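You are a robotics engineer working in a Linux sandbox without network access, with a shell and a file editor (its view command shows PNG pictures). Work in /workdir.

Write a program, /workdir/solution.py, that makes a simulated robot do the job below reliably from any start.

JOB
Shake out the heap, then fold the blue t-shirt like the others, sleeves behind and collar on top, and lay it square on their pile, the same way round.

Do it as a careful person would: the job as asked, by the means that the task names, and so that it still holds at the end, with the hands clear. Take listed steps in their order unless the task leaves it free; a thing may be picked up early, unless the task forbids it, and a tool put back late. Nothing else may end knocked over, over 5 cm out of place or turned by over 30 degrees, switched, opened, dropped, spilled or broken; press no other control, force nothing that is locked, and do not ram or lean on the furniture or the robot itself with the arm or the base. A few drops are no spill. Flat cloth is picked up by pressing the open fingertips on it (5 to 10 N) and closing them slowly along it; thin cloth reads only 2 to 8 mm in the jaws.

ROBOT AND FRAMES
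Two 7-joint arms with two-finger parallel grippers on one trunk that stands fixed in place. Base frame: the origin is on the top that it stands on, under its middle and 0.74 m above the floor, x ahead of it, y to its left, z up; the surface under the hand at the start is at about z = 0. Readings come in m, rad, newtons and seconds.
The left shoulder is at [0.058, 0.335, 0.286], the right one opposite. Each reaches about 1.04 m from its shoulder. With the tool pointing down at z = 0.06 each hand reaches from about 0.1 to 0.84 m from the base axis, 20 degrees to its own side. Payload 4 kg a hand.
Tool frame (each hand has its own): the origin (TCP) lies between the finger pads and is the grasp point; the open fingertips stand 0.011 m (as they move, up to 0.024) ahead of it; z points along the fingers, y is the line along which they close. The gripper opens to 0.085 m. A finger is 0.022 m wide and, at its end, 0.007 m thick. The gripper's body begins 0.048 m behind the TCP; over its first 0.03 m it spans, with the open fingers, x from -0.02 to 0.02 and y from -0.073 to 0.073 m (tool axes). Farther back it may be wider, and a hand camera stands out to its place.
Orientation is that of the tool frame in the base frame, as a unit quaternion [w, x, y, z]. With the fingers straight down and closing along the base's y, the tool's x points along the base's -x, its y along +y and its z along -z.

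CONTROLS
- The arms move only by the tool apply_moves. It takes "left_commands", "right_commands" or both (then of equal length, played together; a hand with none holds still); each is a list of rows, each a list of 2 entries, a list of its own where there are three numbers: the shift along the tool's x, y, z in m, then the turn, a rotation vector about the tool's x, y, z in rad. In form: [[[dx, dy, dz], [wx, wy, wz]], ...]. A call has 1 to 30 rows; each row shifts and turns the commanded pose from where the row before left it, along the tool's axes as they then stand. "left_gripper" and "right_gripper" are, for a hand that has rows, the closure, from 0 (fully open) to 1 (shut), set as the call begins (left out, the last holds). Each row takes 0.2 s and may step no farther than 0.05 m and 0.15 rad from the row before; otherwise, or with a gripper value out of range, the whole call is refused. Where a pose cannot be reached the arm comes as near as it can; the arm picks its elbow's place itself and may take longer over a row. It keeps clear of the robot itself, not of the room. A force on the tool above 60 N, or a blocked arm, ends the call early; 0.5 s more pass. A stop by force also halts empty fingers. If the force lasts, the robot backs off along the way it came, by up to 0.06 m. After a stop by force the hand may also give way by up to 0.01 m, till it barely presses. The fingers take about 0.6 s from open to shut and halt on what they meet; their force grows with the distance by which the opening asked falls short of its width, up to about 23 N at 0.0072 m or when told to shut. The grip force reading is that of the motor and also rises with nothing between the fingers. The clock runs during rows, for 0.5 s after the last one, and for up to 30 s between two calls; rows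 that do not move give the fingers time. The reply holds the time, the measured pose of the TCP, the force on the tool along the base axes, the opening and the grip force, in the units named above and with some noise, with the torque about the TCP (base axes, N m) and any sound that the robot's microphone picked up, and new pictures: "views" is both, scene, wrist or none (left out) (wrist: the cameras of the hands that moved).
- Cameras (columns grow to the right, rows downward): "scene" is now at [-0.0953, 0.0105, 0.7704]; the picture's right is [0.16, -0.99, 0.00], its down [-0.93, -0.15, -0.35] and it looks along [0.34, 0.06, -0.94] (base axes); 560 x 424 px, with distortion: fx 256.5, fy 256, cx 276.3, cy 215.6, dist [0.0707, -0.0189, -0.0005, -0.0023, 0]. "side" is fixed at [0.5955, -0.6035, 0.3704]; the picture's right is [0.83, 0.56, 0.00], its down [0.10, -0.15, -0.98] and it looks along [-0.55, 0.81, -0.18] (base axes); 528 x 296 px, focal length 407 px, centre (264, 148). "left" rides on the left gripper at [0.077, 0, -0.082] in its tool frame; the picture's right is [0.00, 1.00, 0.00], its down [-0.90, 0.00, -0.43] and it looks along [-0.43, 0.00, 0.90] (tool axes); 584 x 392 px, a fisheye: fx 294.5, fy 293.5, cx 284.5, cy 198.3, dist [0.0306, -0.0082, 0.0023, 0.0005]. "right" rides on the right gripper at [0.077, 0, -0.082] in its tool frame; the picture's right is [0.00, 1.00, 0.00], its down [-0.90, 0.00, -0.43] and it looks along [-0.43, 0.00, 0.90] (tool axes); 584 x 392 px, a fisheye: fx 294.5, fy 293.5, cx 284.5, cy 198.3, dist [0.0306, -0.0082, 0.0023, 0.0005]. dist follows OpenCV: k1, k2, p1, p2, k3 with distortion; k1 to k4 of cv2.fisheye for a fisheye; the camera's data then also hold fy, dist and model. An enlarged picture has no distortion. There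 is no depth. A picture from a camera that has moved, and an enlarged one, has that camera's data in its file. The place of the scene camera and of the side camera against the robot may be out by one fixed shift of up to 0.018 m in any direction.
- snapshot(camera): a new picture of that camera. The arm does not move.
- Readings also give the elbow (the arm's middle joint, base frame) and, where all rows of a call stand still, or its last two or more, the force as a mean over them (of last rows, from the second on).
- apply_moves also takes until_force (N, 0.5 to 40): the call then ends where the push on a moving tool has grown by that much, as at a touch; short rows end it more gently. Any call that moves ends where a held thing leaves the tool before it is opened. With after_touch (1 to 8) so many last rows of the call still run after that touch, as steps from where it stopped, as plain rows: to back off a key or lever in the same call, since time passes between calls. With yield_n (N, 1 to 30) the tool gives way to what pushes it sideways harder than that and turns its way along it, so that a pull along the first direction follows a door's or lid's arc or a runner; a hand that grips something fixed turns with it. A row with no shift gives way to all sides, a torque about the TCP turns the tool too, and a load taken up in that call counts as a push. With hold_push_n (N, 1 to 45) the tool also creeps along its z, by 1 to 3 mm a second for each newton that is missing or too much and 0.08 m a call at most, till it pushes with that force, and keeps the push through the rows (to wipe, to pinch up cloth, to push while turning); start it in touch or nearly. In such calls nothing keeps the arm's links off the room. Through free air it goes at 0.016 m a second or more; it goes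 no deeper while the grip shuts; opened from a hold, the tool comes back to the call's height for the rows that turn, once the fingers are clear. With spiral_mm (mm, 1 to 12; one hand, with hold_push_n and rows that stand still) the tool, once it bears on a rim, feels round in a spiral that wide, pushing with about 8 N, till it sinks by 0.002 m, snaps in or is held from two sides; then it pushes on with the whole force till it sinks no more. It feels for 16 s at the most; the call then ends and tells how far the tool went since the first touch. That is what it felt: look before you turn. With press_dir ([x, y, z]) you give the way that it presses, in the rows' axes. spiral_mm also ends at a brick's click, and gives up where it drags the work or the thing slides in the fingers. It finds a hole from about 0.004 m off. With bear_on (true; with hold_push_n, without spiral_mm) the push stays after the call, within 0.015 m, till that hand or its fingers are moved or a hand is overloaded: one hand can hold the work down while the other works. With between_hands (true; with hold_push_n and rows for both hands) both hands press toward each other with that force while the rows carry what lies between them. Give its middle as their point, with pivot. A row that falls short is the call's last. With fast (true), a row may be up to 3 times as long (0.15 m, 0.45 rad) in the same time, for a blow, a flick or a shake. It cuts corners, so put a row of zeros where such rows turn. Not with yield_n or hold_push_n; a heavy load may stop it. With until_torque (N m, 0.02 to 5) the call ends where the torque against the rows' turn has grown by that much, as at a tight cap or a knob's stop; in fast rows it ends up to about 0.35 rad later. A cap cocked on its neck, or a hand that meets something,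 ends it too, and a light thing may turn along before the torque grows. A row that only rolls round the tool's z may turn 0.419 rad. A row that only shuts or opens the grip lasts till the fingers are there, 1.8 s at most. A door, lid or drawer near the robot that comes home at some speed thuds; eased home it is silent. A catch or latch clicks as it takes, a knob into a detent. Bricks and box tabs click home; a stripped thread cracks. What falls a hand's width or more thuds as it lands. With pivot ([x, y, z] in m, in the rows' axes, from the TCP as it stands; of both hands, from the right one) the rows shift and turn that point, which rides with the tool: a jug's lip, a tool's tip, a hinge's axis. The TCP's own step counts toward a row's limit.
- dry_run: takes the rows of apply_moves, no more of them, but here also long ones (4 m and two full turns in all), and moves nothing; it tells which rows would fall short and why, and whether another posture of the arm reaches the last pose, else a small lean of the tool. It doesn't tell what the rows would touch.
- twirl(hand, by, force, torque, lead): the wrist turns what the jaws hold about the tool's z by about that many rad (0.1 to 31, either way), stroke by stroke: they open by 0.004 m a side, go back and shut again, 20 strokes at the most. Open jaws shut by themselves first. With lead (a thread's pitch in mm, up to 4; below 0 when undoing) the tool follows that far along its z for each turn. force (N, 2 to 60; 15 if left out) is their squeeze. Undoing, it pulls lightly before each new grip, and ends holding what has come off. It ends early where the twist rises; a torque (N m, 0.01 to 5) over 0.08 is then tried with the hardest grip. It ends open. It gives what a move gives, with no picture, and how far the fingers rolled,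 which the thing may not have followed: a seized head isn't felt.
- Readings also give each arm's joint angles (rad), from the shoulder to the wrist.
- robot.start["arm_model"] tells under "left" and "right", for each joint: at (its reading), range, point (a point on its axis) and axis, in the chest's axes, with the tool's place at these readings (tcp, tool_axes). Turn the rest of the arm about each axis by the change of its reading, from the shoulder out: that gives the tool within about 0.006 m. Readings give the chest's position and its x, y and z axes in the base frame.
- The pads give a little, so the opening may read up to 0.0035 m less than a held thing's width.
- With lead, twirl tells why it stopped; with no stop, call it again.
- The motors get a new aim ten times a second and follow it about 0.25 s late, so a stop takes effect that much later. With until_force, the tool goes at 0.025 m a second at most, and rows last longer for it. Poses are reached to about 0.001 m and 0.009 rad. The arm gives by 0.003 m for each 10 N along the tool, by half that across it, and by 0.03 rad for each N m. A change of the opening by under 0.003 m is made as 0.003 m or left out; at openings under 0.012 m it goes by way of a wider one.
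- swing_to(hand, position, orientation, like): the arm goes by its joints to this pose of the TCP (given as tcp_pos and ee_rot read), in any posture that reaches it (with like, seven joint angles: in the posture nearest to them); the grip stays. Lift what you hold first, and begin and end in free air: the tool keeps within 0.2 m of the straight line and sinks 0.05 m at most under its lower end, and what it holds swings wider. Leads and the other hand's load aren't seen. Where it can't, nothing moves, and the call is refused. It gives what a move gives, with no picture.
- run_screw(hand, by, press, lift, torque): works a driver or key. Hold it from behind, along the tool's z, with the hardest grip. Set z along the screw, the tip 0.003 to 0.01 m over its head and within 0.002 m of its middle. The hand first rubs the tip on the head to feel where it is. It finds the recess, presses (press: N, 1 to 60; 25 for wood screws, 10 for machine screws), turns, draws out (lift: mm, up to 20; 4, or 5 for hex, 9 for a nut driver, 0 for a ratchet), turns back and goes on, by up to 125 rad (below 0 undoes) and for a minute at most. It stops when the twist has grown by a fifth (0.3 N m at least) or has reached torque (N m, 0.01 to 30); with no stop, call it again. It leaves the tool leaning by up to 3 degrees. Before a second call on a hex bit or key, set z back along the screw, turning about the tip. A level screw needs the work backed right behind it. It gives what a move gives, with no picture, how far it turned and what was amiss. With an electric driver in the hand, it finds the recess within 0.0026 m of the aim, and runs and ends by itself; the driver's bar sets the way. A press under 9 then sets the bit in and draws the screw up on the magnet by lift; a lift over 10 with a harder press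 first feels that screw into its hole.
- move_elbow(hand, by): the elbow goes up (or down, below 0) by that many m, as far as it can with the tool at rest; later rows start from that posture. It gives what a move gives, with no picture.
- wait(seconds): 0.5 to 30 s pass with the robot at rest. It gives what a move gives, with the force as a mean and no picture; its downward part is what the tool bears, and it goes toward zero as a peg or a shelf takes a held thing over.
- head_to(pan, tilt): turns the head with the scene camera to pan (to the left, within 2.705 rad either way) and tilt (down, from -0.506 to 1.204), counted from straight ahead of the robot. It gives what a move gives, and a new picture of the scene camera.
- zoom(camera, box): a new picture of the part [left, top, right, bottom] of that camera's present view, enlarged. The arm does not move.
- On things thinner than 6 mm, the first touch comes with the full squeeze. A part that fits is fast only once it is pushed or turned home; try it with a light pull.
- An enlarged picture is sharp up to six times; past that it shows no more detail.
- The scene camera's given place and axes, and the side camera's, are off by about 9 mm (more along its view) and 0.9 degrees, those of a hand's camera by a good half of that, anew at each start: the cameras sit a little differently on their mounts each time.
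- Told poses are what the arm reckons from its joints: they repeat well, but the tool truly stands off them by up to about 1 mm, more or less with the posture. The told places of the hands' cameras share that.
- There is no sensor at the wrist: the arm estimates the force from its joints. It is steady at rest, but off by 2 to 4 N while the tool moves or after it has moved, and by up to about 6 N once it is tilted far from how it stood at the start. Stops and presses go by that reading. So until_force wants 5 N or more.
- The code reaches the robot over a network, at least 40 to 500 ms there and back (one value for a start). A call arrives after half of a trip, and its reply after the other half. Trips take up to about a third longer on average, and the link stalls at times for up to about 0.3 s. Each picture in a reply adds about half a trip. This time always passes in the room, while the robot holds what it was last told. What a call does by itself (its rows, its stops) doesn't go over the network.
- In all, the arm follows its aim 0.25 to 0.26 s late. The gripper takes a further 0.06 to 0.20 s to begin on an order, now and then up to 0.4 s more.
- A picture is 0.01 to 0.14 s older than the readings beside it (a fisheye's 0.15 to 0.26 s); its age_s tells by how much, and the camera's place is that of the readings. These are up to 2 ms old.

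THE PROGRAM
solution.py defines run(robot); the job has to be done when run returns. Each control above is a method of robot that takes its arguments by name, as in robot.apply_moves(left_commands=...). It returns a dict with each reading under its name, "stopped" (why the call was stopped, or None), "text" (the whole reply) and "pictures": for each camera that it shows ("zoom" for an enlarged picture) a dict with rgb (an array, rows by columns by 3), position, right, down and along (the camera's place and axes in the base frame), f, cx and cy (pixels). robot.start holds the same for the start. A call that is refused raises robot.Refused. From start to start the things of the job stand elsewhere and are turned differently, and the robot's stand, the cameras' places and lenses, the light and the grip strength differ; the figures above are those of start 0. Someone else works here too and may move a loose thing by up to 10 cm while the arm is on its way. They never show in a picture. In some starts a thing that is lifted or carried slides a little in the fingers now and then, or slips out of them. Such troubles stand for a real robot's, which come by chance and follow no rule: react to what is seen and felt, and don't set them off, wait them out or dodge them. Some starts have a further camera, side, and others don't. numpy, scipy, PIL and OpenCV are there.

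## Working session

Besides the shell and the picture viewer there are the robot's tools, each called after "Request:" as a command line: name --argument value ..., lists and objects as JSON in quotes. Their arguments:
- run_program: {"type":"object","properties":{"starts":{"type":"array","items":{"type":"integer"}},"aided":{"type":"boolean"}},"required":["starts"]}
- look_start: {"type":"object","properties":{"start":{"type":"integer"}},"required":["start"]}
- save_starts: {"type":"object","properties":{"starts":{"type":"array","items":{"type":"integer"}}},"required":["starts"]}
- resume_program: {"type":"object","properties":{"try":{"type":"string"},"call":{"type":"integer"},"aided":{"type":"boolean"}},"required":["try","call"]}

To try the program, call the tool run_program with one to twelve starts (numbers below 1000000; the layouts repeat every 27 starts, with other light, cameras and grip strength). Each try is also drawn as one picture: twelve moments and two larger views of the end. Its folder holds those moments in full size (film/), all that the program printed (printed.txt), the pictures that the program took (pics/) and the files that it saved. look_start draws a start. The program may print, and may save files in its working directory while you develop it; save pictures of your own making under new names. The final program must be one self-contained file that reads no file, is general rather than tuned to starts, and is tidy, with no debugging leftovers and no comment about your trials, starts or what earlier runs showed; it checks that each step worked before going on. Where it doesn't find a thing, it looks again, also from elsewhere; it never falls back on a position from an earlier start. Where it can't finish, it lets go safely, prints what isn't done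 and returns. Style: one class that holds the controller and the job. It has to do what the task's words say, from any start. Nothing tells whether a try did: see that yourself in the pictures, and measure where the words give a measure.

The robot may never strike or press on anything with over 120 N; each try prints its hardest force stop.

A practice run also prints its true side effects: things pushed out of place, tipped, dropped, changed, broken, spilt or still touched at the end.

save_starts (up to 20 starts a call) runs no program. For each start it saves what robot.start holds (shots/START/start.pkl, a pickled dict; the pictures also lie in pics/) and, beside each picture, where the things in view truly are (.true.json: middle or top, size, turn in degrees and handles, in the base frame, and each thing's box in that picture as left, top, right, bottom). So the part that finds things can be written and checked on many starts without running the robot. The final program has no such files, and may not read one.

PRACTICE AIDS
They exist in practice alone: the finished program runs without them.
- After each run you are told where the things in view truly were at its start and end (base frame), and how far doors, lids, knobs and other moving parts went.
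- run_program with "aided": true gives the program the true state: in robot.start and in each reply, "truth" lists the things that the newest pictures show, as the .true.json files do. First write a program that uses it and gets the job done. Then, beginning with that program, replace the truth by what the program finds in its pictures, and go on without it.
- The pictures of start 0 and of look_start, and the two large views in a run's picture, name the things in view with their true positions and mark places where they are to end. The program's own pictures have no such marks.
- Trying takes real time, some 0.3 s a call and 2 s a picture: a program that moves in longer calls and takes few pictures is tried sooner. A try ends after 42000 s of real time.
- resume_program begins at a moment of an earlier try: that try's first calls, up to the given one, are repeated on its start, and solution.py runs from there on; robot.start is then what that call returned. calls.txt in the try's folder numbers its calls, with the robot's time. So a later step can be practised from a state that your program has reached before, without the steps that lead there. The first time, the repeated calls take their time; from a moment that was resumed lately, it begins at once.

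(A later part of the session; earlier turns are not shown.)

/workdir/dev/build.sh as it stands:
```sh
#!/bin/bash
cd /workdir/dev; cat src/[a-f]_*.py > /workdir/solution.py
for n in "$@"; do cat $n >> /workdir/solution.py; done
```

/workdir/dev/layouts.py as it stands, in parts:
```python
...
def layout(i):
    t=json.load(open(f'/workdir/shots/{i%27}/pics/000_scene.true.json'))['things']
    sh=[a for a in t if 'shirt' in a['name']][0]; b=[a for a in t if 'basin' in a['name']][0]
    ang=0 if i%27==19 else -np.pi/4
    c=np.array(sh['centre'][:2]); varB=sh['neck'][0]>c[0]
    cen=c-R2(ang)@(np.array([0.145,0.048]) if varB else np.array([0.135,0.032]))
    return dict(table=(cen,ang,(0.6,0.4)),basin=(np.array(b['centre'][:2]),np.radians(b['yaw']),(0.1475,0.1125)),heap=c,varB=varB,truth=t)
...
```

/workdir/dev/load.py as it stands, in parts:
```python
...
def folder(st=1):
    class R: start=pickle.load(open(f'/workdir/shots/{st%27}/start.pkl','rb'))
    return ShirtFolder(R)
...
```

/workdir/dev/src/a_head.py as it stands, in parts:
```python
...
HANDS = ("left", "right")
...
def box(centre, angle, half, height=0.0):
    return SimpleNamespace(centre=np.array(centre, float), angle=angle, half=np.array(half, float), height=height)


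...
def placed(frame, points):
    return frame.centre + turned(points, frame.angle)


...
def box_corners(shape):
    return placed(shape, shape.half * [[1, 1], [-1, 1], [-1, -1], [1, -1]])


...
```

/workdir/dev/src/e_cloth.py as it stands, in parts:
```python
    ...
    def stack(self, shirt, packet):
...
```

View /tmp/a.png

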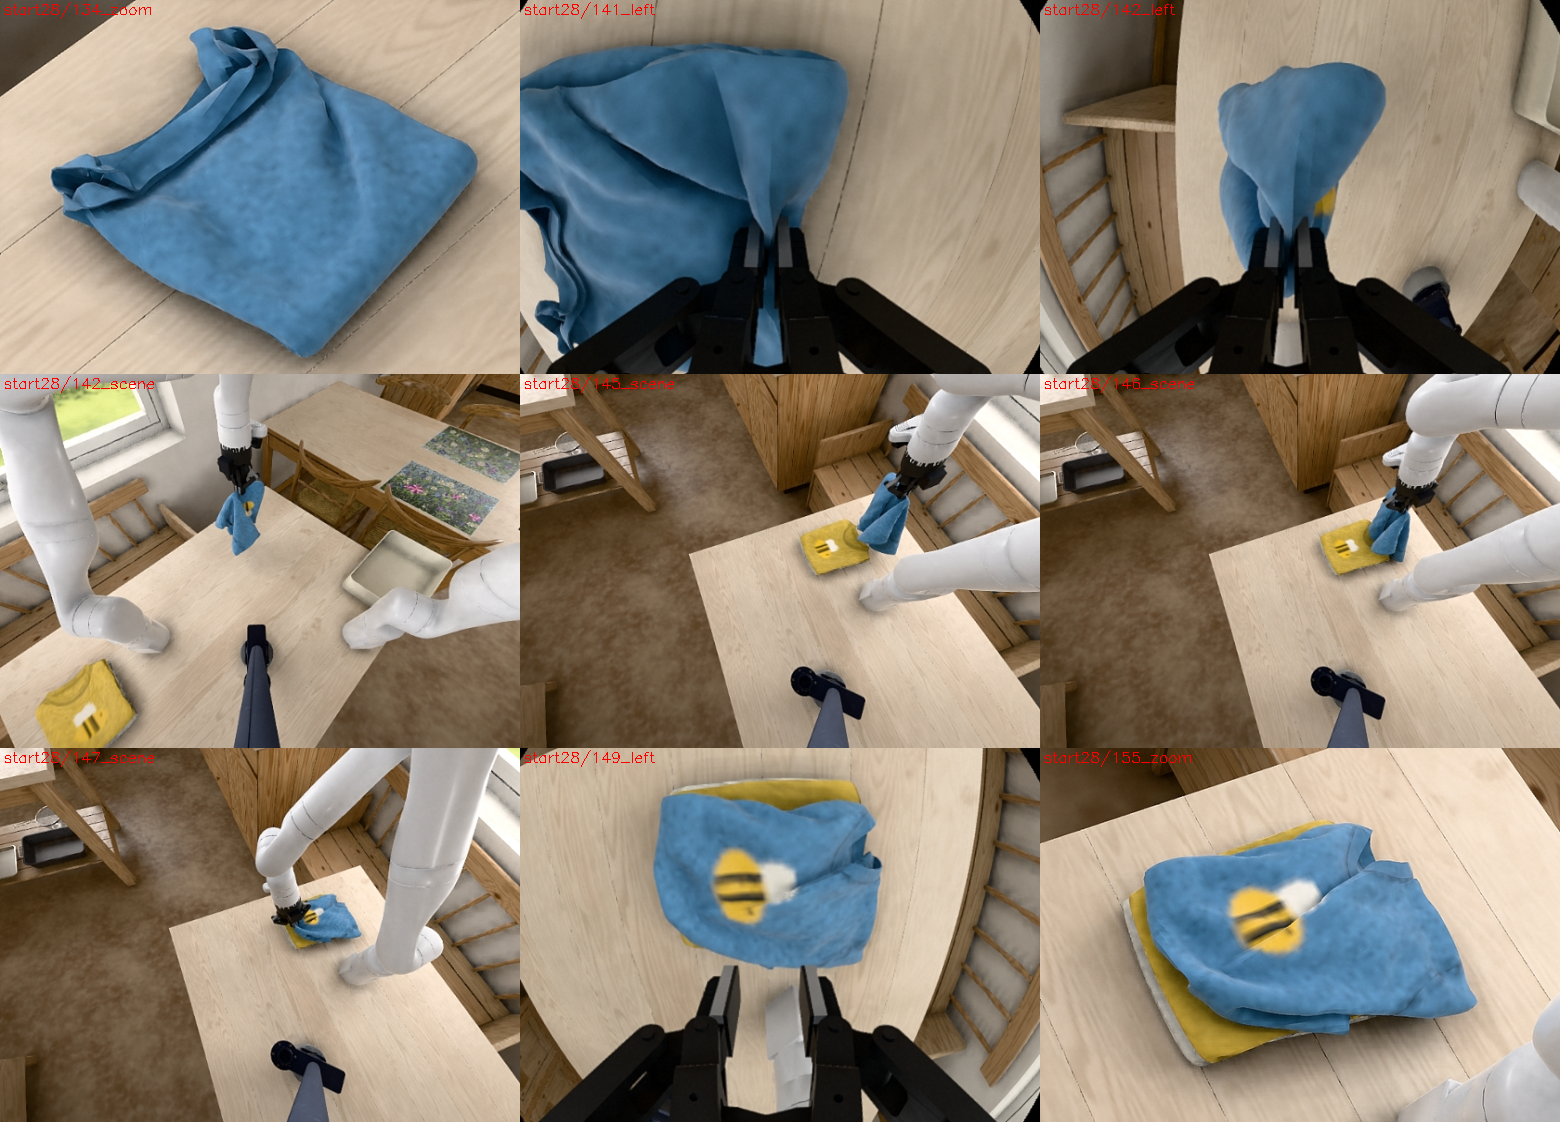

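```bash
cd /workdir/dev && cat layouts.py; python3 - <<'E'
from load import *
f=folder(0)
for h in HANDS:
    m=f.robot.start['arm_model'][h]
    for k,v in m.items(): print(h,k,np.round(v,3).tolist())
for i in range(27):
    print(i,layout(i))
E
```

```text
import json, numpy as np
def R2(a): return np.array([[np.cos(a),-np.sin(a)],[np.sin(a),np.cos(a)]])
def layout(i):
    t=json.load(open(f'/workdir/shots/{i%27}/pics/000_scene.true.json'))['things']
    sh=[a for a in t if 'shirt' in a['name']][0]; b=[a for a in t if 'basin' in a['name']][0]
    ang=0 if i%27==19 else -np.pi/4
    c=np.array(sh['centre'][:2]); varB=sh['neck'][0]>c[0]
    cen=c-R2(ang)@(np.array([0.145,0.048]) if varB else np.array([0.135,0.032]))
    return dict(table=(cen,ang,(0.6,0.4)),basin=(np.array(b['centre'][:2]),np.radians(b['yaw']),(0.1475,0.1125)),heap=c,varB=varB,truth=t)
def sdbox(P,c,a,h,r=0):
    q=np.abs((P-c)@R2(a))-np.array(h)+r
    return np.linalg.norm(np.maximum(q,0),axis=-1)+np.minimum(q.max(-1),0)-r
left at [-0.372, 0.402, 0.434, 1.365, -0.168, 1.41, -2.339]
left range [[-3.054, 3.054], [-2.199, 2.199], [-3.054, 3.054], [0.035, 2.531], [-3.054, 3.054], [-2.042, 2.042], [-3.054, 3.054]]
left point [[0.06, 0.33, -0.128], [0.058, 0.335, 0.0], [0.132, 0.371, 0.194], [0.213, 0.396, 0.386], [0.361, 0.54, 0.352], [0.434, 0.615, 0.335], [0.434, 0.615, 0.168]]
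left axis [[0.0, 0.0, -1.0], [-0.364, 0.931, 0.0], [0.364, 0.142, 0.92], [-0.691, 0.704, 0.165], [0.686, 0.71, -0.16], [-0.719, 0.695, -0.0], [0.0, 0.0, -1.0]]Traceback (most recent call last):
  File "<stdin>", line 5, in <module>
    return _wrapfunc(a, 'round', decimals=decimals, out=out)
    return _wrapit(obj, method, *args, **kwds)
    result = getattr(arr, method)(*args, **kwds)
numpy._core._exceptions._UFuncOutputCastingError: Cannot cast ufunc 'multiply' output from dtype('float64') to dtype('bool') with casting rule 'same_kind'
```

```bash
cd /workdir/dev && python3 - <<'E'
from load import *
f=folder(0)
for h in HANDS:
    m=f.robot.start['arm_model'][h]
    for k,v in m.items(): print(h,k,v)
E
ls /workdir/shots /workdir/dev; cat mock2.py; grep -h "^table" -m1 /workdir/runs/008*/log.txt | cut -c1-330; grep -h "^PT" /workdir/runs/007*/log.txt | cut -c1-300 | head -3
```

```text
left at [-0.37245, 0.40195, 0.43424, 1.36537, -0.16773, 1.41023, -2.33892]
left range [[-3.05433, 3.05433], [-2.19911, 2.19911], [-3.05433, 3.05433], [0.03491, 2.53073], [-3.05433, 3.05433], [-2.04204, 2.04204], [-3.05433, 3.05433]]
left point [[0.06, 0.33, -0.1283], [0.058, 0.335, 0.0], [0.1324, 0.3709, 0.1936], [0.2134, 0.3964, 0.3862], [0.3608, 0.5399, 0.3519], [0.4336, 0.615, 0.335], [0.4337, 0.6149, 0.1675]]
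left axis [[0.0, 0.0, -1.0], [-0.364, 0.9314, 0.0], [0.3644, 0.1424, 0.9203], [-0.6908, 0.7041, 0.1646], [0.6858, 0.7101, -0.1597], [-0.7193, 0.6947, -0.0002], [0.0002, 0.0, -1.0]]
left slides [False, False, False, False, False, False, False]
left tcp [0.4337, 0.6149, 0.0255]
left tool_axes [[-1.0, -0.0002, -0.0002], [-0.0002, 1.0, 0.0], [0.0002, 0.0, -1.0]]
right at [0.83147, 0.41696, -0.01309, 1.41738, 0.00506, 1.30603, 2.29825]
right range [[-3.05433, 3.05433], [-2.19911, 2.19911], [-3.05433, 3.05433], [0.03491, 2.53073], [-3.05433, 3.05433], [-2.04204, 2.04204], [-3.05433, 3.05433]]
right point [[0.06, -0.33, -0.1283], [0.064, -0.3336, 0.0], [0.1261, -0.275, 0.1924], [0.1787, -0.2078, 0.3848], [0.3075, -0.053, 0.3306], [0.3753, 0.0236, 0.303], [0.3753, 0.0239, 0.1355]]
right axis [[0.0, 0.0, 1.0], [-0.739, 0.6737, 0.0], [-0.2728, -0.2992, -0.9143], [-0.7469, 0.6649, 0.0053], [-0.6409, -0.7221, 0.2604], [-0.7478, 0.6639, 0.0005], [-0.0006, -0.0014, 1.0]]
right slides [False, False, False, False, False, False, False]
right tcp [0.3753, 0.0241, -0.0065]
right tool_axes [[-1.0, -0.0015, -0.0006], [-0.0015, 1.0, 0.0014], [0.0006, 0.0014, -1.0]]
/workdir/dev:
all2.sh
build.sh
dbg.py
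e1.py
e2.py
e3.py
geo.py
kin.py
layouts.py
lib0.py
lib1.py
load.py
looks.py
mock0.py
mock1.py
mock2.py
piles.py
sheet.py
src
t_bas.py
t_cal.py
t_cal2.py
t_col.py
t_far.py
t_heap.py
t_pile.py
t_plan.py
t_room.py
t_see.py
t_v.py
v1.py
v2.py
v3.py
why.py
x1.py
x2.py

/workdir/shots:
0
1
10
11
12
13
14
15
16
17
18
19
2
20
21
22
23
24
25
26
3
4
5
6
7
8
9
import pickle, json, sys, os, glob, numpy as np, cv2, time
from mock0 import *
from layouts import layout
PILES={0:(-0.156,0.427,14),2:(-0.12,0.454,40),3:(-0.17,0.233,60),5:(-0.187,0.243,29),6:(-0.262,0.166,42),7:(-0.113,0.171,22),9:(-0.131,0.165,80),13:(-0.251,0.255,25),16:(-0.189,0.276,52),19:(-0.229,0.112,113),24:(-0.096,0.179,24),25:(-0.171,0.402,73)}
def rd(b):
    p={k:np.array(v) if isinstance(v,list) else v for k,v in json.load(open(b+'.json')).items()}; p['rgb']=cv2.imread(b+'.png')[:,:,::-1].copy(); return p
class M(Mock):
    """pictures of run 007 where there are any"""
    def __init__(s,st):
        super().__init__(st); s.pan=0; s.gap={h:0.085 for h in s.arm}; s.w={h:0 for h in s.arm}
        N=[n[:-4] for n in sorted(glob.glob(f'/workdir/runs/007_start{st if st in (27,34,36,127,52,33) else 27}/pics/*.png')) if '/000' not in n]
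        Z=[n for n in N if n.endswith('zoom')]; S=[n for n in N if n.endswith('scene')]; bef=lambda z:[x for x in S if x<z][-1]
        s.P=dict(front=rd(bef(Z[0])),zf=rd(Z[0]),back=rd(bef(Z[1])),zb=rd(Z[1]),**{h:[rd(n) for n in N if n.endswith(h)][:2] for h in s.arm})
    def rep(s,txt=''):
        o=super().rep(txt)
        for h in s.arm: o[h+'_finger_gap']=max(s.gap[h],0.004)
        o['pictures']={'scene':s.P['back' if s.pan else 'front']}; return o
    def apply_moves(s,**kw):
        for h in s.arm:
            if h+'_gripper' in kw: assert 0<=kw[h+'_gripper']<=1,kw[h+'_gripper']; s.gap[h]=0.085*(1-kw[h+'_gripper'])
        json.dumps(kw)
        if 'until_force' in kw:
            for h in s.arm:
                if h+'_commands' in kw: r=kw[h+'_commands']; kw[h+'_commands']=r[:max(len(r)-(5 if len(r)>14 else 11),1)]
        return super().apply_moves(**kw)
    def head_to(s,pan,tilt): s.pan=pan; return s.rep()
    def dry_run(s,**k): return dict(text='every row is in reach')
    def snapshot(s,camera):
        if camera=='scene': return dict(text='clock',pictures=s.rep()['pictures'])
        s.w[camera]+=1; return dict(text='clock',pictures={camera:s.P[camera][(s.w[camera]-1)%2]})
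    def zoom(s,camera,box): json.dumps(box); return dict(text='clock',pictures={'zoom':s.P['zb' if s.pan else 'zf']})
def main(st):
    ns={}; exec(compile(open('/workdir/solution.py').read(),'/workdir/solution.py','exec'),ns); globals().update({k:v for k,v in ns.items() if k in ('box','placed','OUTLINE','local','unit','length','bearing','lifted','HANDS','CELL','BASIN_HALF')})
    Dev=ns['Dev']; real=st in (27,34,36,127,52,33); L=layout(st)
    class D(Dev):
        poly=None
        def synth(s,poly,pic):
            pic=dict(pic,camera='scene'); pic['rgb']=np.full_like(pic['rgb'],150); cv2.fillPoly(pic['rgb'],[(s.project(pic,lifted(poly,0.003))*16).astype(np.int32)],(50,110,150),cv2.LINE_AA,4); return pic
        def show(s,poly):
            s.poly=poly
            for k,q in (('front','front'),('zf','front'),('back','back'),('zb','back')): s.robot.P[k]=s.synth(poly,s.robot.P[q])
        def survey(s):
            if real: return super().survey()
            s.park(); s.table=box(*L['table']); x,y,a=PILES.get(st%27,(L['table'][0][0]-0.22,L['table'][0][1]+0.27,10+st*37%90)); s.pile=box((x,y),np.radians(a),(0.11,0.089),0.04); s.pile_view=dict(pan=2,tilt=1.2)
            s.show(L['heap']+ns['turned'](unit(np.arange(0,6.28,0.2))*[0.078,0.115],L['table'][1]+np.pi/4))
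        def find_basin(s,*a): return super().find_basin(*a) if real else (1,box(*L['basin'],0.085))
        def close_ups(s,*a):
            p=super().close_ups(*a); return p if s.poly is None else []
        def print_shows(s): super().print_shows(); return bool(int(os.environ.get('FACE',st%2)))
        def let_go(s,plan):
            a,b=(s.here(h) for h in HANDS); super().let_go(plan)
            if sys._getframe(1).f_code.co_name!='lay_out': return
            d=bearing(a[:2]-b[:2])+np.pi/2; back=plan.arms['left'].tcp[plan.keys[1]][:2]-a[:2]
            fr=box((a[:2]+b[:2])/2,d if unit(d)@back>0 else d+np.pi,(0,0)); s.log('  LAID',fr); s.lays=getattr(s,'lays',0)+1
            h=np.array([[-0.02,0.22],[0.03,0.22],[0.07,0.155],[0.29,0.152]])
            s.show(placed(fr,np.vstack([h,h[::-1]*(1,-1)]) if s.lays==1 else OUTLINE-(0.02,0)))
        def fold(s,shirt,grips,heading,crease,*a):
            super().fold(shirt,grips,heading,crease,*a); p=ns['along_edges'](s.poly,200); s.show(p-np.minimum((p-crease)@unit(heading),0)[:,None]*unit(heading))
        def stack(s,shirt,packet):
            super().stack(shirt,packet); s.show(ns['box_corners'](s.pile))
    ns['Dev']=D
    os.environ['ST']=str(st); os.environ['LOG']='/tmp/mock%s.txt'%st; os.environ['OUT']='/tmp/m_'; ns['run'](M(st))
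if __name__=='__main__':
    for st in sys.argv[1:]: main(int(st))
table namespace(centre=array([0.10120963, 0.08697413]), angle=np.float64(0.7853981633974483), half=array([0.399, 0.6  ]), height=0.0) pile namespace(centre=array([-0.12801366,  0.45106571]), angle=np.float64(0.7592182246175332), half=array([0.10875, 0.08775]), height=0.04) mount {'scene': array([-0.01889956,  0.00275884,  0.0144
table namespace(centre=array([0.09908831, 0.08485281]), angle=np.float64(0.7853981633974483), half=array([0.402, 0.6  ]), height=0.0) pile namespace(centre=array([-0.10266807,  0.44580772]), angle=np.float64(0.27925268031909267), half=array([0.11025, 0.08775]), height=0.04) mount {'scene': array([ 0.003875  , -0.00406927, -0.010
table namespace(centre=array([ 0.09696699, -0.05727565]), angle=np.float64(0.7853981633974483), half=array([0.402, 0.597]), height=0.0) pile namespace(centre=array([-0.16156988,  0.23174876]), angle=np.float64(0.5148721293383272), half=array([0.1095 , 0.08775]), height=0.04) mount {'scene': array([-0.00204091, -0.00060694,  0.00
table namespace(centre=array([ 0.06514719, -0.01697056]), angle=np.float64(0.7853981633974483), half=array([0.402, 0.6  ]), height=0.0) pile namespace(centre=array([-0.1704865 ,  0.28412487]), angle=np.float64(0.8813912722571366), half=array([0.1095 , 0.08775]), height=0.04) mount {'scene': array([ 0.00481543, -0.00582979,  0.01
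table namespace(centre=array([ 0.11081823, -0.02065887]), angle=np.float64(-0.008726646259971648), half=array([0.603, 0.399]), height=0.0) pile namespace(centre=array([-0.20944808,  0.12246413]), angle=np.float64(1.9634954084936211), half=array([0.1095, 0.087 ]), height=0.04) mount {'scene': array([-0.00072715, -0.01339833, -0.0
table namespace(centre=array([ 0.17438881, -0.12070703]), angle=np.float64(0.7941248096574199), half=array([0.399, 0.6  ]), height=0.0) pile namespace(centre=array([-0.09788705,  0.16608881]), angle=np.float64(0.41887902047863923), half=array([0.10875, 0.087  ]), height=0.04) mount {'scene': array([ 0.00202641, -0.01408473, -0.0
PT []
PT [{'name': 'folded yellow t-shirt', 'centre': [-0.21, 0.124, 0.029], 'size': [0.189, 0.229, 0.021], 'yaw': 23.0, 'tilt': 0, 'foot_top_z': [0.018, 0.039]}, {'name': 'folded white t-shirt', 'centre': [-0.21, 0.125, 0.01], 'size': [0.189, 0.229, 0.021], 'yaw': 22.0, 'tilt': 0, 'foot_top_z': [-0.002, 
PT []
```

```bash
cd /workdir/dev && cat kin.py mock0.py | head -150; cat > draw.py <<'E'
from load import *
PILES={0:(-0.156,0.427,14),1:(-0.128,0.451,43),4:(-0.103,0.446,16),2:(-0.12,0.454,40),3:(-0.17,0.233,60),5:(-0.187,0.243,29),6:(-0.262,0.166,42),7:(-0.113,0.171,22),9:(-0.131,0.165,80),13:(-0.251,0.255,25),16:(-0.189,0.276,52),19:(-0.229,0.112,113),24:(-0.096,0.179,24),25:(-0.171,0.402,73)}
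def px(p,S=230): p=np.asarray(p,float); return np.round(np.stack([190-p[...,1]*S,200-p[...,0]*S],-1)).astype(np.int32)
def base(i):
    L=layout(i); im=np.full((370,380,3),255,np.uint8)
    cv2.fillPoly(im,[px(box_corners(box(*L['table'])))],(200,220,235))
    cv2.polylines(im,[px(box_corners(box(*L['basin'])))],True,(90,90,90),1)
    for c,r in (((0,0),0.05),((0.06,0.335),0.05),((0.06,-0.335),0.05)): cv2.circle(im,px(c).tolist(),int(r*230),(0,0,0),-1)
    if i in PILES:
        x,y,a=PILES[i]; p=box((x,y),np.radians(a),(0.11,0.089)); cv2.fillPoly(im,[px(box_corners(p))],(0,200,230)); cv2.circle(im,px(placed(p,(0.09,0))).tolist(),5,(0,0,200),-1)
    cv2.circle(im,px((0.06,-0.335)).tolist(),int(0.7*230),(255,0,0),1)
    cv2.putText(im,str(i),(3,14),0,0.5,(0,0,255),1); return im
if __name__=='__main__':
    ims=[base(i) for i in sorted(PILES)]+[base(8),base(10)]
    cv2.imwrite('/tmp/a.png',np.vstack([np.hstack(ims[i:i+4]) for i in range(0,16,4)]))
E
python3 draw.py
```

```text
import numpy as np
from scipy.spatial.transform import Rotation as Rot
def rotm(axis, a):
    x,y,z=axis; c,s=np.cos(a),np.sin(a); C=1-c
    return np.array([[c+x*x*C,x*y*C-z*s,x*z*C+y*s],[y*x*C+z*s,c+y*y*C,y*z*C-x*s],[z*x*C-y*s,z*y*C+x*s,c+z*z*C]])
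class Arm:
    def __init__(s, start, h):
        m=start['arm_model'][h]; c=np.array(start['chest position'])
        s.at=np.array(m['at']); s.rng=np.array(m['range']); s.pt=np.array(m['point'])+c
        s.ax=np.array(m['axis']); s.ax/=np.linalg.norm(s.ax,axis=1)[:,None]
        s.tcp=np.array(m['tcp'])+c; s.R=Rot.from_matrix(np.array(m['tool_axes']).T).as_matrix()
    def fk(s,q):
        R=np.eye(3); t=np.zeros(3); P=[];A=[]
        for i in range(7):
            P.append(R@s.pt[i]+t); A.append(R@s.ax[i])
            Ri=rotm(s.ax[i],q[i]-s.at[i]); t=t+R@(s.pt[i]-Ri@s.pt[i]); R=R@Ri
        return R@s.tcp+t, R@s.R, np.array(P), np.array(A)
    def ik(s,p,R,q,it=30):
        q=np.array(q,float)
        for k in range(it):
            p0,R0,P,A=s.fk(q)
            e=np.r_[p-p0,0.3*Rot.from_matrix(R@R0.T).as_rotvec()]
            if np.linalg.norm(e)<1e-4: break
            J=np.vstack([np.cross(A,p0-P).T,0.3*A.T])
            w=np.ones(7)
            for _ in range(3):
                dq=w*(J.T@np.linalg.solve((J*w)@J.T+1e-4*np.eye(6),e))
                bad=((q+dq<s.rng[:,0])|(q+dq>s.rng[:,1]))&(w>0)
                if not bad.any(): break
                w[bad]=0
            dq*=min(1,0.3/max(np.abs(dq).max(),1e-9))
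            q=np.clip(q+dq,s.rng[:,0],s.rng[:,1])
        p0,R0,P,A=s.fk(q)
        return q,np.linalg.norm(p-p0),Rot.from_matrix(R@R0.T).magnitude()
import pickle, json, sys, os, numpy as np
from kin import *
class Refused(Exception): pass
class Mock:
    Refused=Refused
    def __init__(s,st):
        s.start=pickle.load(open(f'/workdir/shots/{st%27}/start.pkl','rb'))
        s.start['truth']=json.load(open(f'/workdir/shots/{st%27}/pics/000_scene.true.json'))['things']
        s.arm={h:Arm(s.start,h) for h in ('left','right')}; s.q={h:np.array(s.start[h+'_joint angles']) for h in s.arm}; s.t=0; s.hook=None
    def rep(s,txt=''):
        o=dict(clock=round(s.t,1),stopped=None,text='clock\n'+txt if txt else 'clock',pictures={})
        for h in s.arm:
            p,R,P,A=s.arm[h].fk(s.q[h]); x=Rot.from_matrix(R).as_quat()
            o.update({h+'_tcp_pos':p.round(4).tolist(),h+'_ee_rot':x[[3,0,1,2]].tolist(),h+'_force':0,h+'_finger_gap':0,h+'_finger_force':0,h+'_joint angles':s.q[h].round(2).tolist()})
        if s.hook: s.hook(s,o)
        return o
    def apply_moves(s,**kw):
        txt=''
        for h in s.arm:
            rows=kw.get(h+'_commands')
            if rows is None: continue
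            assert 1<=len(rows)<=30; n=len(rows); k=3 if kw.get('fast') else 1
            p,R,_,_=s.arm[h].fk(s.q[h])
            for i,(d,w) in enumerate(rows):
                assert np.linalg.norm(d)<=0.05*k and np.linalg.norm(w)<=0.15*k
                p=p+R@d; R=R@Rot.from_rotvec(w).as_matrix()
                s.q[h],e1,e2=s.arm[h].ik(p,R,s.q[h])
                if e1>0.002 or e2>0.01: txt+=f'SHORT {h} row {i} {e1:.3f} {e2:.3f} {s.q[h].round(2)}\n'
        s.t+=0.2*n+0.8
        return s.rep(txt)
    def swing_to(s,hand,position,orientation,like=None):
        s.q[hand],e1,e2=s.arm[hand].ik(np.array(position),Rot.from_quat(np.array(orientation)[[1,2,3,0]]).as_matrix(),like); s.t+=3
        return s.rep('SHORT swing' if e1>0.002 or e2>0.01 else '')
    def head_to(s,**k): s.t+=2; return s.rep()
    def wait(s,seconds): s.t+=seconds; return s.rep()
    def zoom(s,**k): return dict(text='clock')
    snapshot=zoom
if __name__=='__main__':
    ns={}; exec(open('/workdir/solution.py').read(),ns)
    for st in sys.argv[1:]:
        os.environ['ST']=st; m=Mock(int(st))
        def hook(s,o):
            if s.t>22:
                a,b=(0.65,0.22) if st in('19','73') else (0.25,0.68)
                o['truth']=[dict(name='shirt',own_corners=[[b,0.03,0],[b,-0.27,0],[a,0.1,0],[a,-0.34,0]],neck=[a,-0.12,0],lies_open=1,top_z=0)]
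        m.hook=hook
        ns['run'](m)
```

View /tmp/a.png

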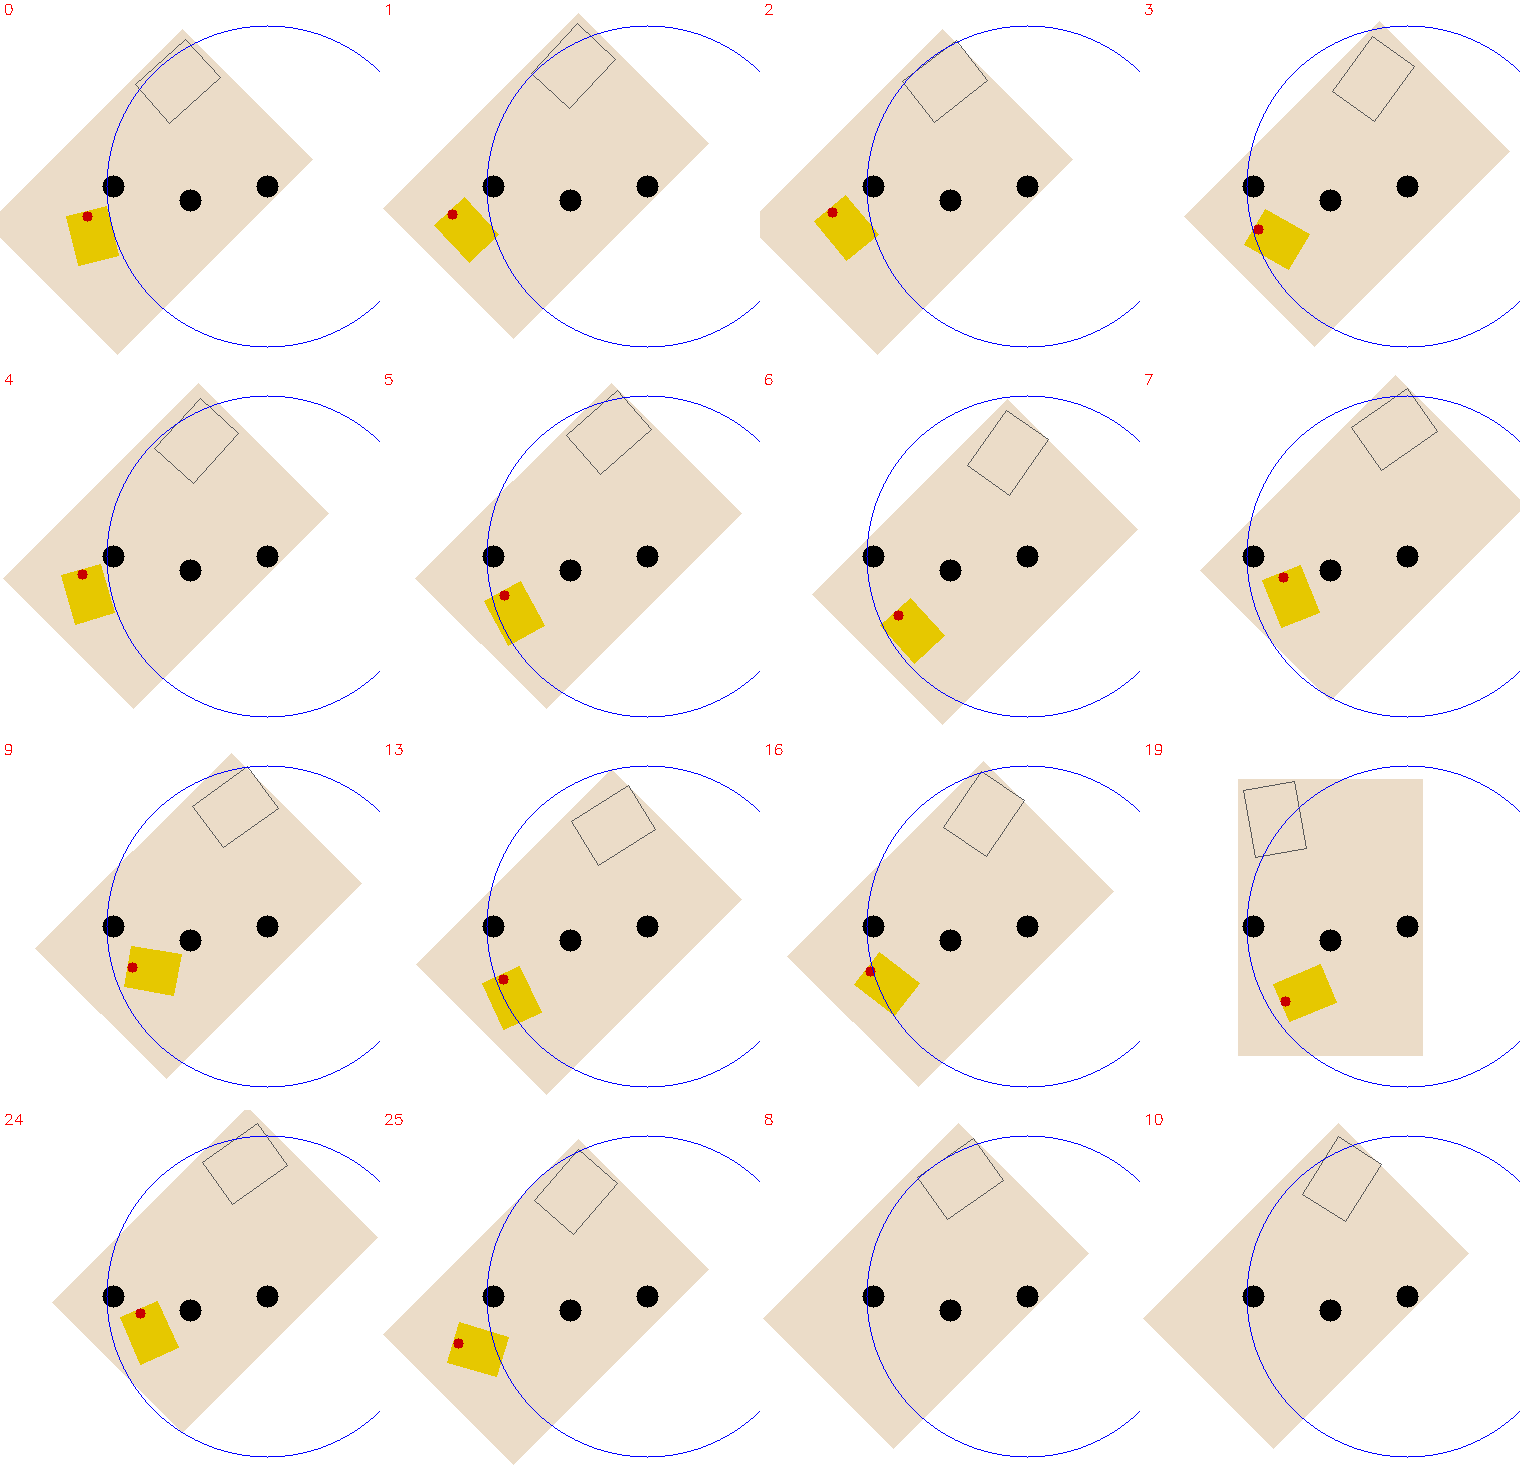

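```bash
cd /workdir/runs; sed -n 8,22p 008_start28/calls.txt | cut -c1-400; grep -h -i -r "dry_run\|short\|itself" --include=log.txt --include=printed.txt . | cut -c1-260 | sort | uniq -c | sort -rn | head -20; grep -h "|" 008*/log.txt | cut -c1-200 | sed 's/[0-9.]\+/N/g' | sort | uniq -c | sort -rn | head; which gcc cc g++ clang tcc; python3 -c "import numba" 
```

```text
8 13.7 s snapshot
9 14.0 s zoom
10 16.4 s head_to
11 16.5 s snapshot
12 16.6 s zoom
13 26.8 s swing_to
14 37.1 s swing_to
15 41.7 s apply_moves
16 42.8 s wait
17 42.8 s snapshot
18 42.9 s snapshot
19 48.2 s apply_moves
20 49.3 s wait
21 49.3 s snapshot
22 49.4 s snapshot
      2      | right hand out of reach, approached as far as the arm can: row 1 (row 1: the arm would meet the robot's body; short by 0.032 m and 0.14 rad)
      1 right hand out of reach, approached as far as the arm can: row 11 (row 11: joint 6 at its end (1 is at the shoulder); short by 0.025 m and 0.0 rad)
      1 50 dry_run[18] dry<slide<trial<run clock None real 1/420 
      1 50 dry_run[16] dry<slide<trial<run clock None real 1/417 
      1 49 dry_run[15] dry<slide<trial<run clock None real 2/449 
      1 49 dry_run[15] dry<slide<trial<run clock None real 1/396 
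      1 49 dry_run[15] dry<slide<trial<run clock None real 1/382 
      1 49 dry_run[13] dry<slide<trial<run clock None real 1/369 
      1 38 dry_run[26] dry<trial<run<<module> clock None real 1/303 
      1 38 dry_run[25] dry<trial<run<<module> clock None real 2/308 
      1 38 dry_run[24] dry<trial<run<<module> clock None real 1/270 
      1 38 dry_run[22] dry<trial<run<<module> clock None real 3/283 
      1 38 dry_run[22] dry<trial<run<<module> clock None real 3/254 
      1 38 dry_run[21] dry<trial<run<<module> clock None real 1/284 
      1 36 dry_run[8] dry<trial<run<<module> clock None real 1/261 
      1 36 dry_run[8] dry<trial<run<<module> clock None real 1/253 
      1 36 dry_run[7] dry<trial<run<<module> clock None real 2/289 
      1 36 dry_run[7] dry<trial<run<<module> clock None real 1/292 
      1 36 dry_run[7] dry<trial<run<<module> clock None real 1/248 
      1 36 dry_run[7] dry<trial<run<<module> clock None real 1/242 
      6      | right hand out of reach, approached as far as the arm can: row N (row N: the arm would meet the robot's body; short by N m and N rad)
      2      | left hand out of reach, approached as far as the arm can: row N (row N: the arm would meet the robot's body; short by N m and N rad)which: no gcc in (/usr/local/sbin:/usr/local/bin:/usr/sbin:/usr/bin:/sbin:/bin)
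which: no cc in (/usr/local/sbin:/usr/local/bin:/usr/sbin:/usr/bin:/sbin:/bin)
which: no g++ in (/usr/local/sbin:/usr/local/bin:/usr/sbin:/usr/bin:/sbin:/bin)
which: no clang in (/usr/local/sbin:/usr/local/bin:/usr/sbin:/usr/bin:/sbin:/bin)
which: no tcc in (/usr/local/sbin:/usr/local/bin:/usr/sbin:/usr/bin:/sbin:/bin)
Traceback (most recent call last):
  File "<string>", line 1, in <module>
    import numba
ModuleNotFoundError: No module named 'numba'
```

```bash
cd /workdir/runs; grep -B4 -A2 "|" 008*/log.txt | cut -c1-250 | head -70; grep -B1 -A3 "dry_run" 007_start27/log.txt | cut -c1-250 | head -20
```

```text
008_start32/log.txt-  PLAN cost 10
008_start32/log.txt-75 apply_moves[20] follow<follow<set_out clock 229.5 real 15/2045 
008_start32/log.txt-     l tip [0.209, 0.2577, 0.1949] yaw/lean [1.62, 0.02, -0.0] F [0.6, -0.3, 0.1] gap 0.0403 0.0 [-0.6, -0.3, -0.7, 2.3, -0.2, 1.1, 1.5]
008_start32/log.txt-     r tip [0.1236, -0.3186, 0.2018] yaw/lean [3.0, 0.34, -0.02] F [-0.1, -0.2, 0.8] gap 0.0403 0.0 [0.2, -0.2, 0.1, 2.4, -0.0, 1.3, -0.2]
008_start32/log.txt:     | right hand out of reach, approached as far as the arm can: row 13 (row 13: the arm would meet the robot's body; short by 0.024 m and 0.122 rad)
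008_start32/log.txt-  MISS 0.188
008_start32/log.txt-76 apply_moves[7] follow<follow<pinch clock 230.5 real 3/2048 
008_start32/log.txt-     l tip [0.2122, 0.2332, 0.1733] yaw/lean [1.51, 0.01, -0.0] F [0.2, -1.3, 1.0] gap 0.0403 0.0 [-0.6, -0.2, -0.9, 2.4, -0.2, 1.0, 1.5]
008_start32/log.txt-     r tip [0.1234, -0.3169, 0.1999] yaw/lean [3.02, 0.34, -0.01] F [-0.1, -0.4, 0.6] gap 0.0403 0.0 [0.2, -0.2, 0.1, 2.4, -0.0, 1.3, -0.2]
008_start32/log.txt:     | right hand out of reach, approached as far as the arm can: row 1 (row 1: the arm would meet the robot's body; short by 0.032 m and 0.14 rad)
008_start32/log.txt-  MISS 0.241
008_start32/log.txt-77 apply_moves[17] follow<follow<pinch clock 231.2 real 3/2051 
008_start32/log.txt-     l tip [0.2137, 0.2242, 0.1633] yaw/lean [1.47, 0.01, -0.0] F [0.7, -0.2, 0.3] gap 0.0403 0.1 [-0.6, -0.2, -1.0, 2.4, -0.2, 0.9, 1.4]
008_start32/log.txt-     r tip [0.1234, -0.3169, 0.1999] yaw/lean [3.02, 0.34, -0.01] F [0.1, -0.2, 0.5] gap 0.0403 0.1 [0.2, -0.2, 0.1, 2.4, -0.0, 1.3, -0.2]
008_start32/log.txt:     | right hand out of reach, approached as far as the arm can: row 1 (row 1: the arm would meet the robot's body; short by 0.016 m and 0.052 rad)
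008_start32/log.txt-  MISS 0.264
008_start32/log.txt-78 apply_moves[3] pinch<fold<fold_side clock 232.4 real 3/2054 
--
008_start32/log.txt-  PLAN cost 10
008_start32/log.txt-89 apply_moves[20] follow<follow<set_out clock 253.0 real 15/2119 
008_start32/log.txt-     l tip [0.2077, 0.2833, 0.2015] yaw/lean [1.73, 0.02, -0.01] F [0.8, -0.1, -1.6] gap 0.04 0.1 [-0.6, -0.3, -0.6, 2.3, -0.2, 1.1, 1.5]
008_start32/log.txt-     r tip [0.126, -0.3287, 0.2046] yaw/lean [2.94, 0.35, -0.03] F [-1.0, -0.7, 0.0] gap 0.04 0.0 [-0.4, -0.2, -0.3, 2.4, -0.0, 1.3, -0.0]
008_start32/log.txt:     | right hand out of reach, approached as far as the arm can: row 12 (row 12: the arm would meet the robot's body; short by 0.012 m and 0.07 rad)
008_start32/log.txt-  MISS 0.207
008_start32/log.txt-90 apply_moves[8] follow<follow<pinch clock 253.8 real 3/2122 
008_start32/log.txt-     l tip [0.2111, 0.2582, 0.181] yaw/lean [1.62, 0.02, -0.01] F [1.1, -0.8, -1.3] gap 0.04 0.1 [-0.6, -0.3, -0.7, 2.4, -0.2, 1.0, 1.5]
008_start32/log.txt-     r tip [0.1261, -0.3289, 0.2046] yaw/lean [2.93, 0.35, -0.03] F [-0.9, -0.7, 0.0] gap 0.04 0.2 [-0.4, -0.2, -0.3, 2.4, -0.0, 1.3, -0.0]
008_start32/log.txt:     | right hand out of reach, approached as far as the arm can: row 1 (row 1: the arm would meet the robot's body; short by 0.032 m and 0.14 rad)
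008_start32/log.txt-  MISS 0.254
008_start32/log.txt-91 apply_moves[18] follow<follow<pinch clock 254.6 real 3/2126 
008_start32/log.txt-     l tip [0.2121, 0.2493, 0.1717] yaw/lean [1.58, 0.02, -0.01] F [0.6, -1.8, 0.0] gap 0.04 0.0 [-0.5, -0.2, -0.8, 2.4, -0.2, 1.0, 1.4]
008_start32/log.txt-     r tip [0.1261, -0.3288, 0.2047] yaw/lean [2.93, 0.35, -0.03] F [-0.9, -0.7, -0.1] gap 0.04 0.0 [-0.4, -0.2, -0.3, 2.4, -0.0, 1.3, -0.0]
008_start32/log.txt:     | right hand out of reach, approached as far as the arm can: row 1 (row 1: the arm would meet the robot's body; short by 0.015 m and 0.052 rad)
008_start32/log.txt-  MISS 0.276
008_start32/log.txt-92 apply_moves[3] pinch<fold<fold_side clock 255.8 real 3/2129 
--
008_start43/log.txt-     T ([[0.272, -0.342, 0.002], [0.095, -0.109, 0.002], [0.314, 0.086, 0.001], [0.52, -0.204, 0.003]], [0.505, 0.01, 0.002], 0.9, 0.032)
008_start43/log.txt-69 apply_moves[23] follow<follow<let_go clock 185.7 real 13/1644 
008_start43/log.txt-     l tip [0.1234, 0.24, 0.2149] yaw/lean [3.45, 0.22, -0.0] F [-1.5, -0.8, 0.2] gap 0.02 0.0 [-1.6, 0.3, -2.4, 2.3, 0.1, 1.2, -1.2]
008_start43/log.txt-     r tip [0.2127, -0.4844, 0.2224] yaw/lean [1.68, -0.0, -0.03] F [2.3, 0.4, -1.7] gap 0.02 0.0 [-2.6, 0.3, -2.0, 2.2, 0.3, 1.1, -1.0]
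008_start43/log.txt:     | left hand out of reach, approached as far as the arm can: row 13 (row 13: the arm would meet the robot's body; short by 0.03 m and 0.087 rad)
008_start43/log.txt-  MISS 0.350
008_start43/log.txt-70 snapshot[] picture<turn_head<look clock None real 2/1646 
--
008_start51/log.txt-     T ([[0.291, -0.344, 0.002], [0.074, -0.127, 0.002], [0.304, 0.059, 0.004], [0.555, -0.208, 0.007]], [0.488, 0.026, 0.002], 0.91, 0.032)
008_start51/log.txt-69 apply_moves[23] follow<follow<let_go clock 210.8 real 9/2080 
008_start51/log.txt-     l tip [0.1302, 0.2457, 0.2182] yaw/lean [3.49, 0.22, 0.01] F [-0.8, -0.5, -0.2] gap 0.0203 0.1 [-1.6, 0.4, -2.4, 2.3, 0.1, 1.3, -1.2]
008_start51/log.txt-     r tip [0.211, -0.4821, 0.2238] yaw/lean [1.69, -0.01, -0.04] F [0.6, 2.7, 2.9] gap 0.0199 0.1 [-2.6, 0.3, -2.0, 2.2, 0.2, 1.1, -1.0]
008_start51/log.txt:     | left hand out of reach, approached as far as the arm can: row 13 (row 13: the arm would meet the robot's body; short by 0.02 m and 0.07 rad)
008_start51/log.txt-  MISS 0.343
008_start51/log.txt-70 snapshot[] picture<turn_head<look clock None real 2/2082 
     l [0.17, 0.5798, 0.304] F [-0.3, -0.7, -0.2] gap 0.0853 0.2 [-1.18, -0.06, -0.02, 1.93, -0.0, 1.27, 0.49]
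22 dry_run[15] dry<slide<trial<run clock None real 1/170 
     | every row is in reach
     keys {'stopped': None, 'every row is in reach': ''}
23 apply_moves[15] move<follow<slide<trial clock 68.7 real 11/181 
--
     r [0.1731, -0.5779, 0.3035] F [0.7, -0.1, -2.7] gap 0.0348 0.0 [-1.1, -0.06, -0.11, 1.94, 0.15, 1.27, 2.18]
36 dry_run[7] dry<trial<run<<module> clock None real 2/289 
     | every row is in reach
     keys {'stopped': None, 'every row is in reach': ''}
pile plan 2.713177909362436
--
     l [0.1693, 0.5802, 0.3034] F [-0.8, -0.1, 0.3] gap 0.0348 0.0 [-1.2, -0.06, -0.04, 1.93, -0.0, 1.27, -1.04]
38 dry_run[25] dry<trial<run<<module> clock None real 2/308 
     | every row is in reach
     keys {'stopped': None, 'every row is in reach': ''}
39 apply_moves[30] move<follow<trial<run clock 120.0 real 29/337 
--
     l [0.1701, 0.5799, 0.3036] F [-0.4, -0.4, -0.8] gap 0.0 34.4 [-1.1, -0.06, 0.05, 1.94, 0.0, 1.27, 1.82]
49 dry_run[15] dry<slide<trial<run clock None real 2/449 
```

```bash
cd /workdir/dev; ./build.sh dbg.py x2.py; python3 mock2.py 28 >/dev/null 2>&1; grep -A1 "follow<follow<stack\|stack<trial" /tmp/mock28.txt | grep tip | cut -c1-200 | tail -14; echo; grep -A1 "follow<follow<stack\|stack<trial" ../runs/008_start28/log.txt | grep tip | cut -c1-200 | tail -14
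```

```text
     l tip [0.2894, -0.0729, 0.305] yaw/lean [5.02, 0.08, 0.05] F 0 gap 0.004 0 [0.7, 0.4, -0.4, 1.3, 0.1, 1.4, -3.0]
     l tip [-0.2171, 0.3014, 0.315] yaw/lean [1.44, -0.02, -0.07] F 0 gap 0.004 0 [1.4, 0.2, -1.7, 1.8, 0.1, 1.4, -1.5]
     l tip [-0.0372, 0.4899, 0.2849] yaw/lean [5.69, -0.21, -0.62] F 0 gap 0.004 0 [1.9, 1.0, -2.3, 2.3, 0.2, 1.1, -0.5]
     l tip [-0.0539, 0.4649, 0.235] yaw/lean [5.69, -0.2, -0.53] F 0 gap 0.004 0 [1.9, 1.0, -2.2, 2.4, 0.3, 1.1, -0.5]
     l tip [-0.1659, 0.2991, 0.062] yaw/lean [-0.59, -0.29, -0.44] F 0 gap 0.004 0 [1.8, 1.4, -1.6, 2.1, 0.9, 1.4, -0.1]
     l tip [-0.1909, 0.2618, 0.0751] yaw/lean [-0.59, -0.27, -0.4] F 0 gap 0.03 0 [1.8, 1.3, -1.6, 2.0, 0.9, 1.4, -0.0]
     l tip [-0.1141, 0.3758, 0.1999] yaw/lean [5.69, -0.06, -0.24] F 0 gap 0.03 0 [1.8, 0.9, -2.1, 2.3, 0.5, 1.2, -0.4]
     l tip [-0.1111, 0.1501, 0.315] yaw/lean [2.79, 0.0, -0.0] F 0 gap 0.03 0 [1.1, -0.3, -0.9, 1.9, -0.2, 1.4, -1.6]
     l tip [0.3108, -0.0641, 0.2087] yaw/lean [5.05, 0.05, 0.04] F 0 gap 0.03 0 [0.6, 0.5, -0.5, 1.5, 0.2, 1.2, -3.0]

     l tip [0.3971, -0.0258, 0.0091] yaw/lean [2.51, -0.0, 0.0] F [-1.5, -0.1, 2.1] gap 0.05 0.6 [0.4, 0.9, -0.7, 1.7, 0.8, 0.9, -0.8]
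     l tip [0.3976, -0.0254, 0.0066] yaw/lean [2.51, -0.01, 0.0] F [-0.6, 1.4, 7.4] gap 0.0048 39.8 [0.4, 0.9, -0.7, 1.7, 0.8, 0.9, -0.8]
     l tip [0.4454, 0.0409, 0.2829] yaw/lean [2.51, 0.01, -0.0] F [-1.3, -0.2, -0.7] gap 0.0044 39.8 [0.1, 0.6, -1.0, 1.3, 0.5, 1.5, -0.4]
     l tip [-0.0354, 0.54, 0.2655] yaw/lean [5.47, -0.17, -0.16] F [-1.2, -0.4, -0.9] gap 0.0044 39.6 [-2.0, -0.2, 0.3, 2.1, -0.2, 1.2, 0.0]
     l tip [-0.0571, 0.5186, 0.2179] yaw/lean [5.47, -0.21, -0.17] F [-0.4, -0.3, 0.1] gap 0.0044 40.2 [-2.0, -0.1, 0.4, 2.2, -0.2, 1.1, 0.3]
     l tip [-0.1873, 0.3938, 0.0617] yaw/lean [5.47, -0.31, -0.01] F [0.1, 1.0, 1.3] gap 0.0044 39.5 [-2.5, 0.6, 0.6, 2.2, -0.4, 0.9, 1.1]
     l tip [-0.2222, 0.3628, 0.0755] yaw/lean [5.47, -0.26, 0.09] F [-0.5, 0.9, 0.3] gap 0.0304 0.0 [-2.5, 0.6, 0.7, 2.1, -0.3, 0.9, 1.1]
     l tip [-0.1264, 0.4508, 0.1995] yaw/lean [5.48, -0.09, 0.02] F [-0.3, -0.2, 0.8] gap 0.0304 0.1 [-1.9, -0.1, 0.7, 2.2, 0.0, 1.1, 0.2]
     l tip [0.4366, 0.0311, 0.2393] yaw/lean [2.51, -0.0, -0.01] F [-0.6, 1.7, 0.9] gap 0.0304 0.0 [0.2, 0.6, -0.9, 1.4, 0.5, 1.4, -0.4]
     l tip [0.4306, 0.0219, 0.1948] yaw/lean [2.51, -0.0, -0.01] F [-1.1, 0.2, 0.0] gap 0.0304 0.1 [0.2, 0.6, -0.8, 1.5, 0.5, 1.2, -0.5]
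     l tip [0.4305, 0.0221, 0.1945] yaw/lean [2.51, 0.0, -0.01] F [-1.0, 0.2, 0.0] gap 0.0304 0.1 [0.2, 0.6, -0.8, 1.5, 0.5, 1.2, -0.5]
```

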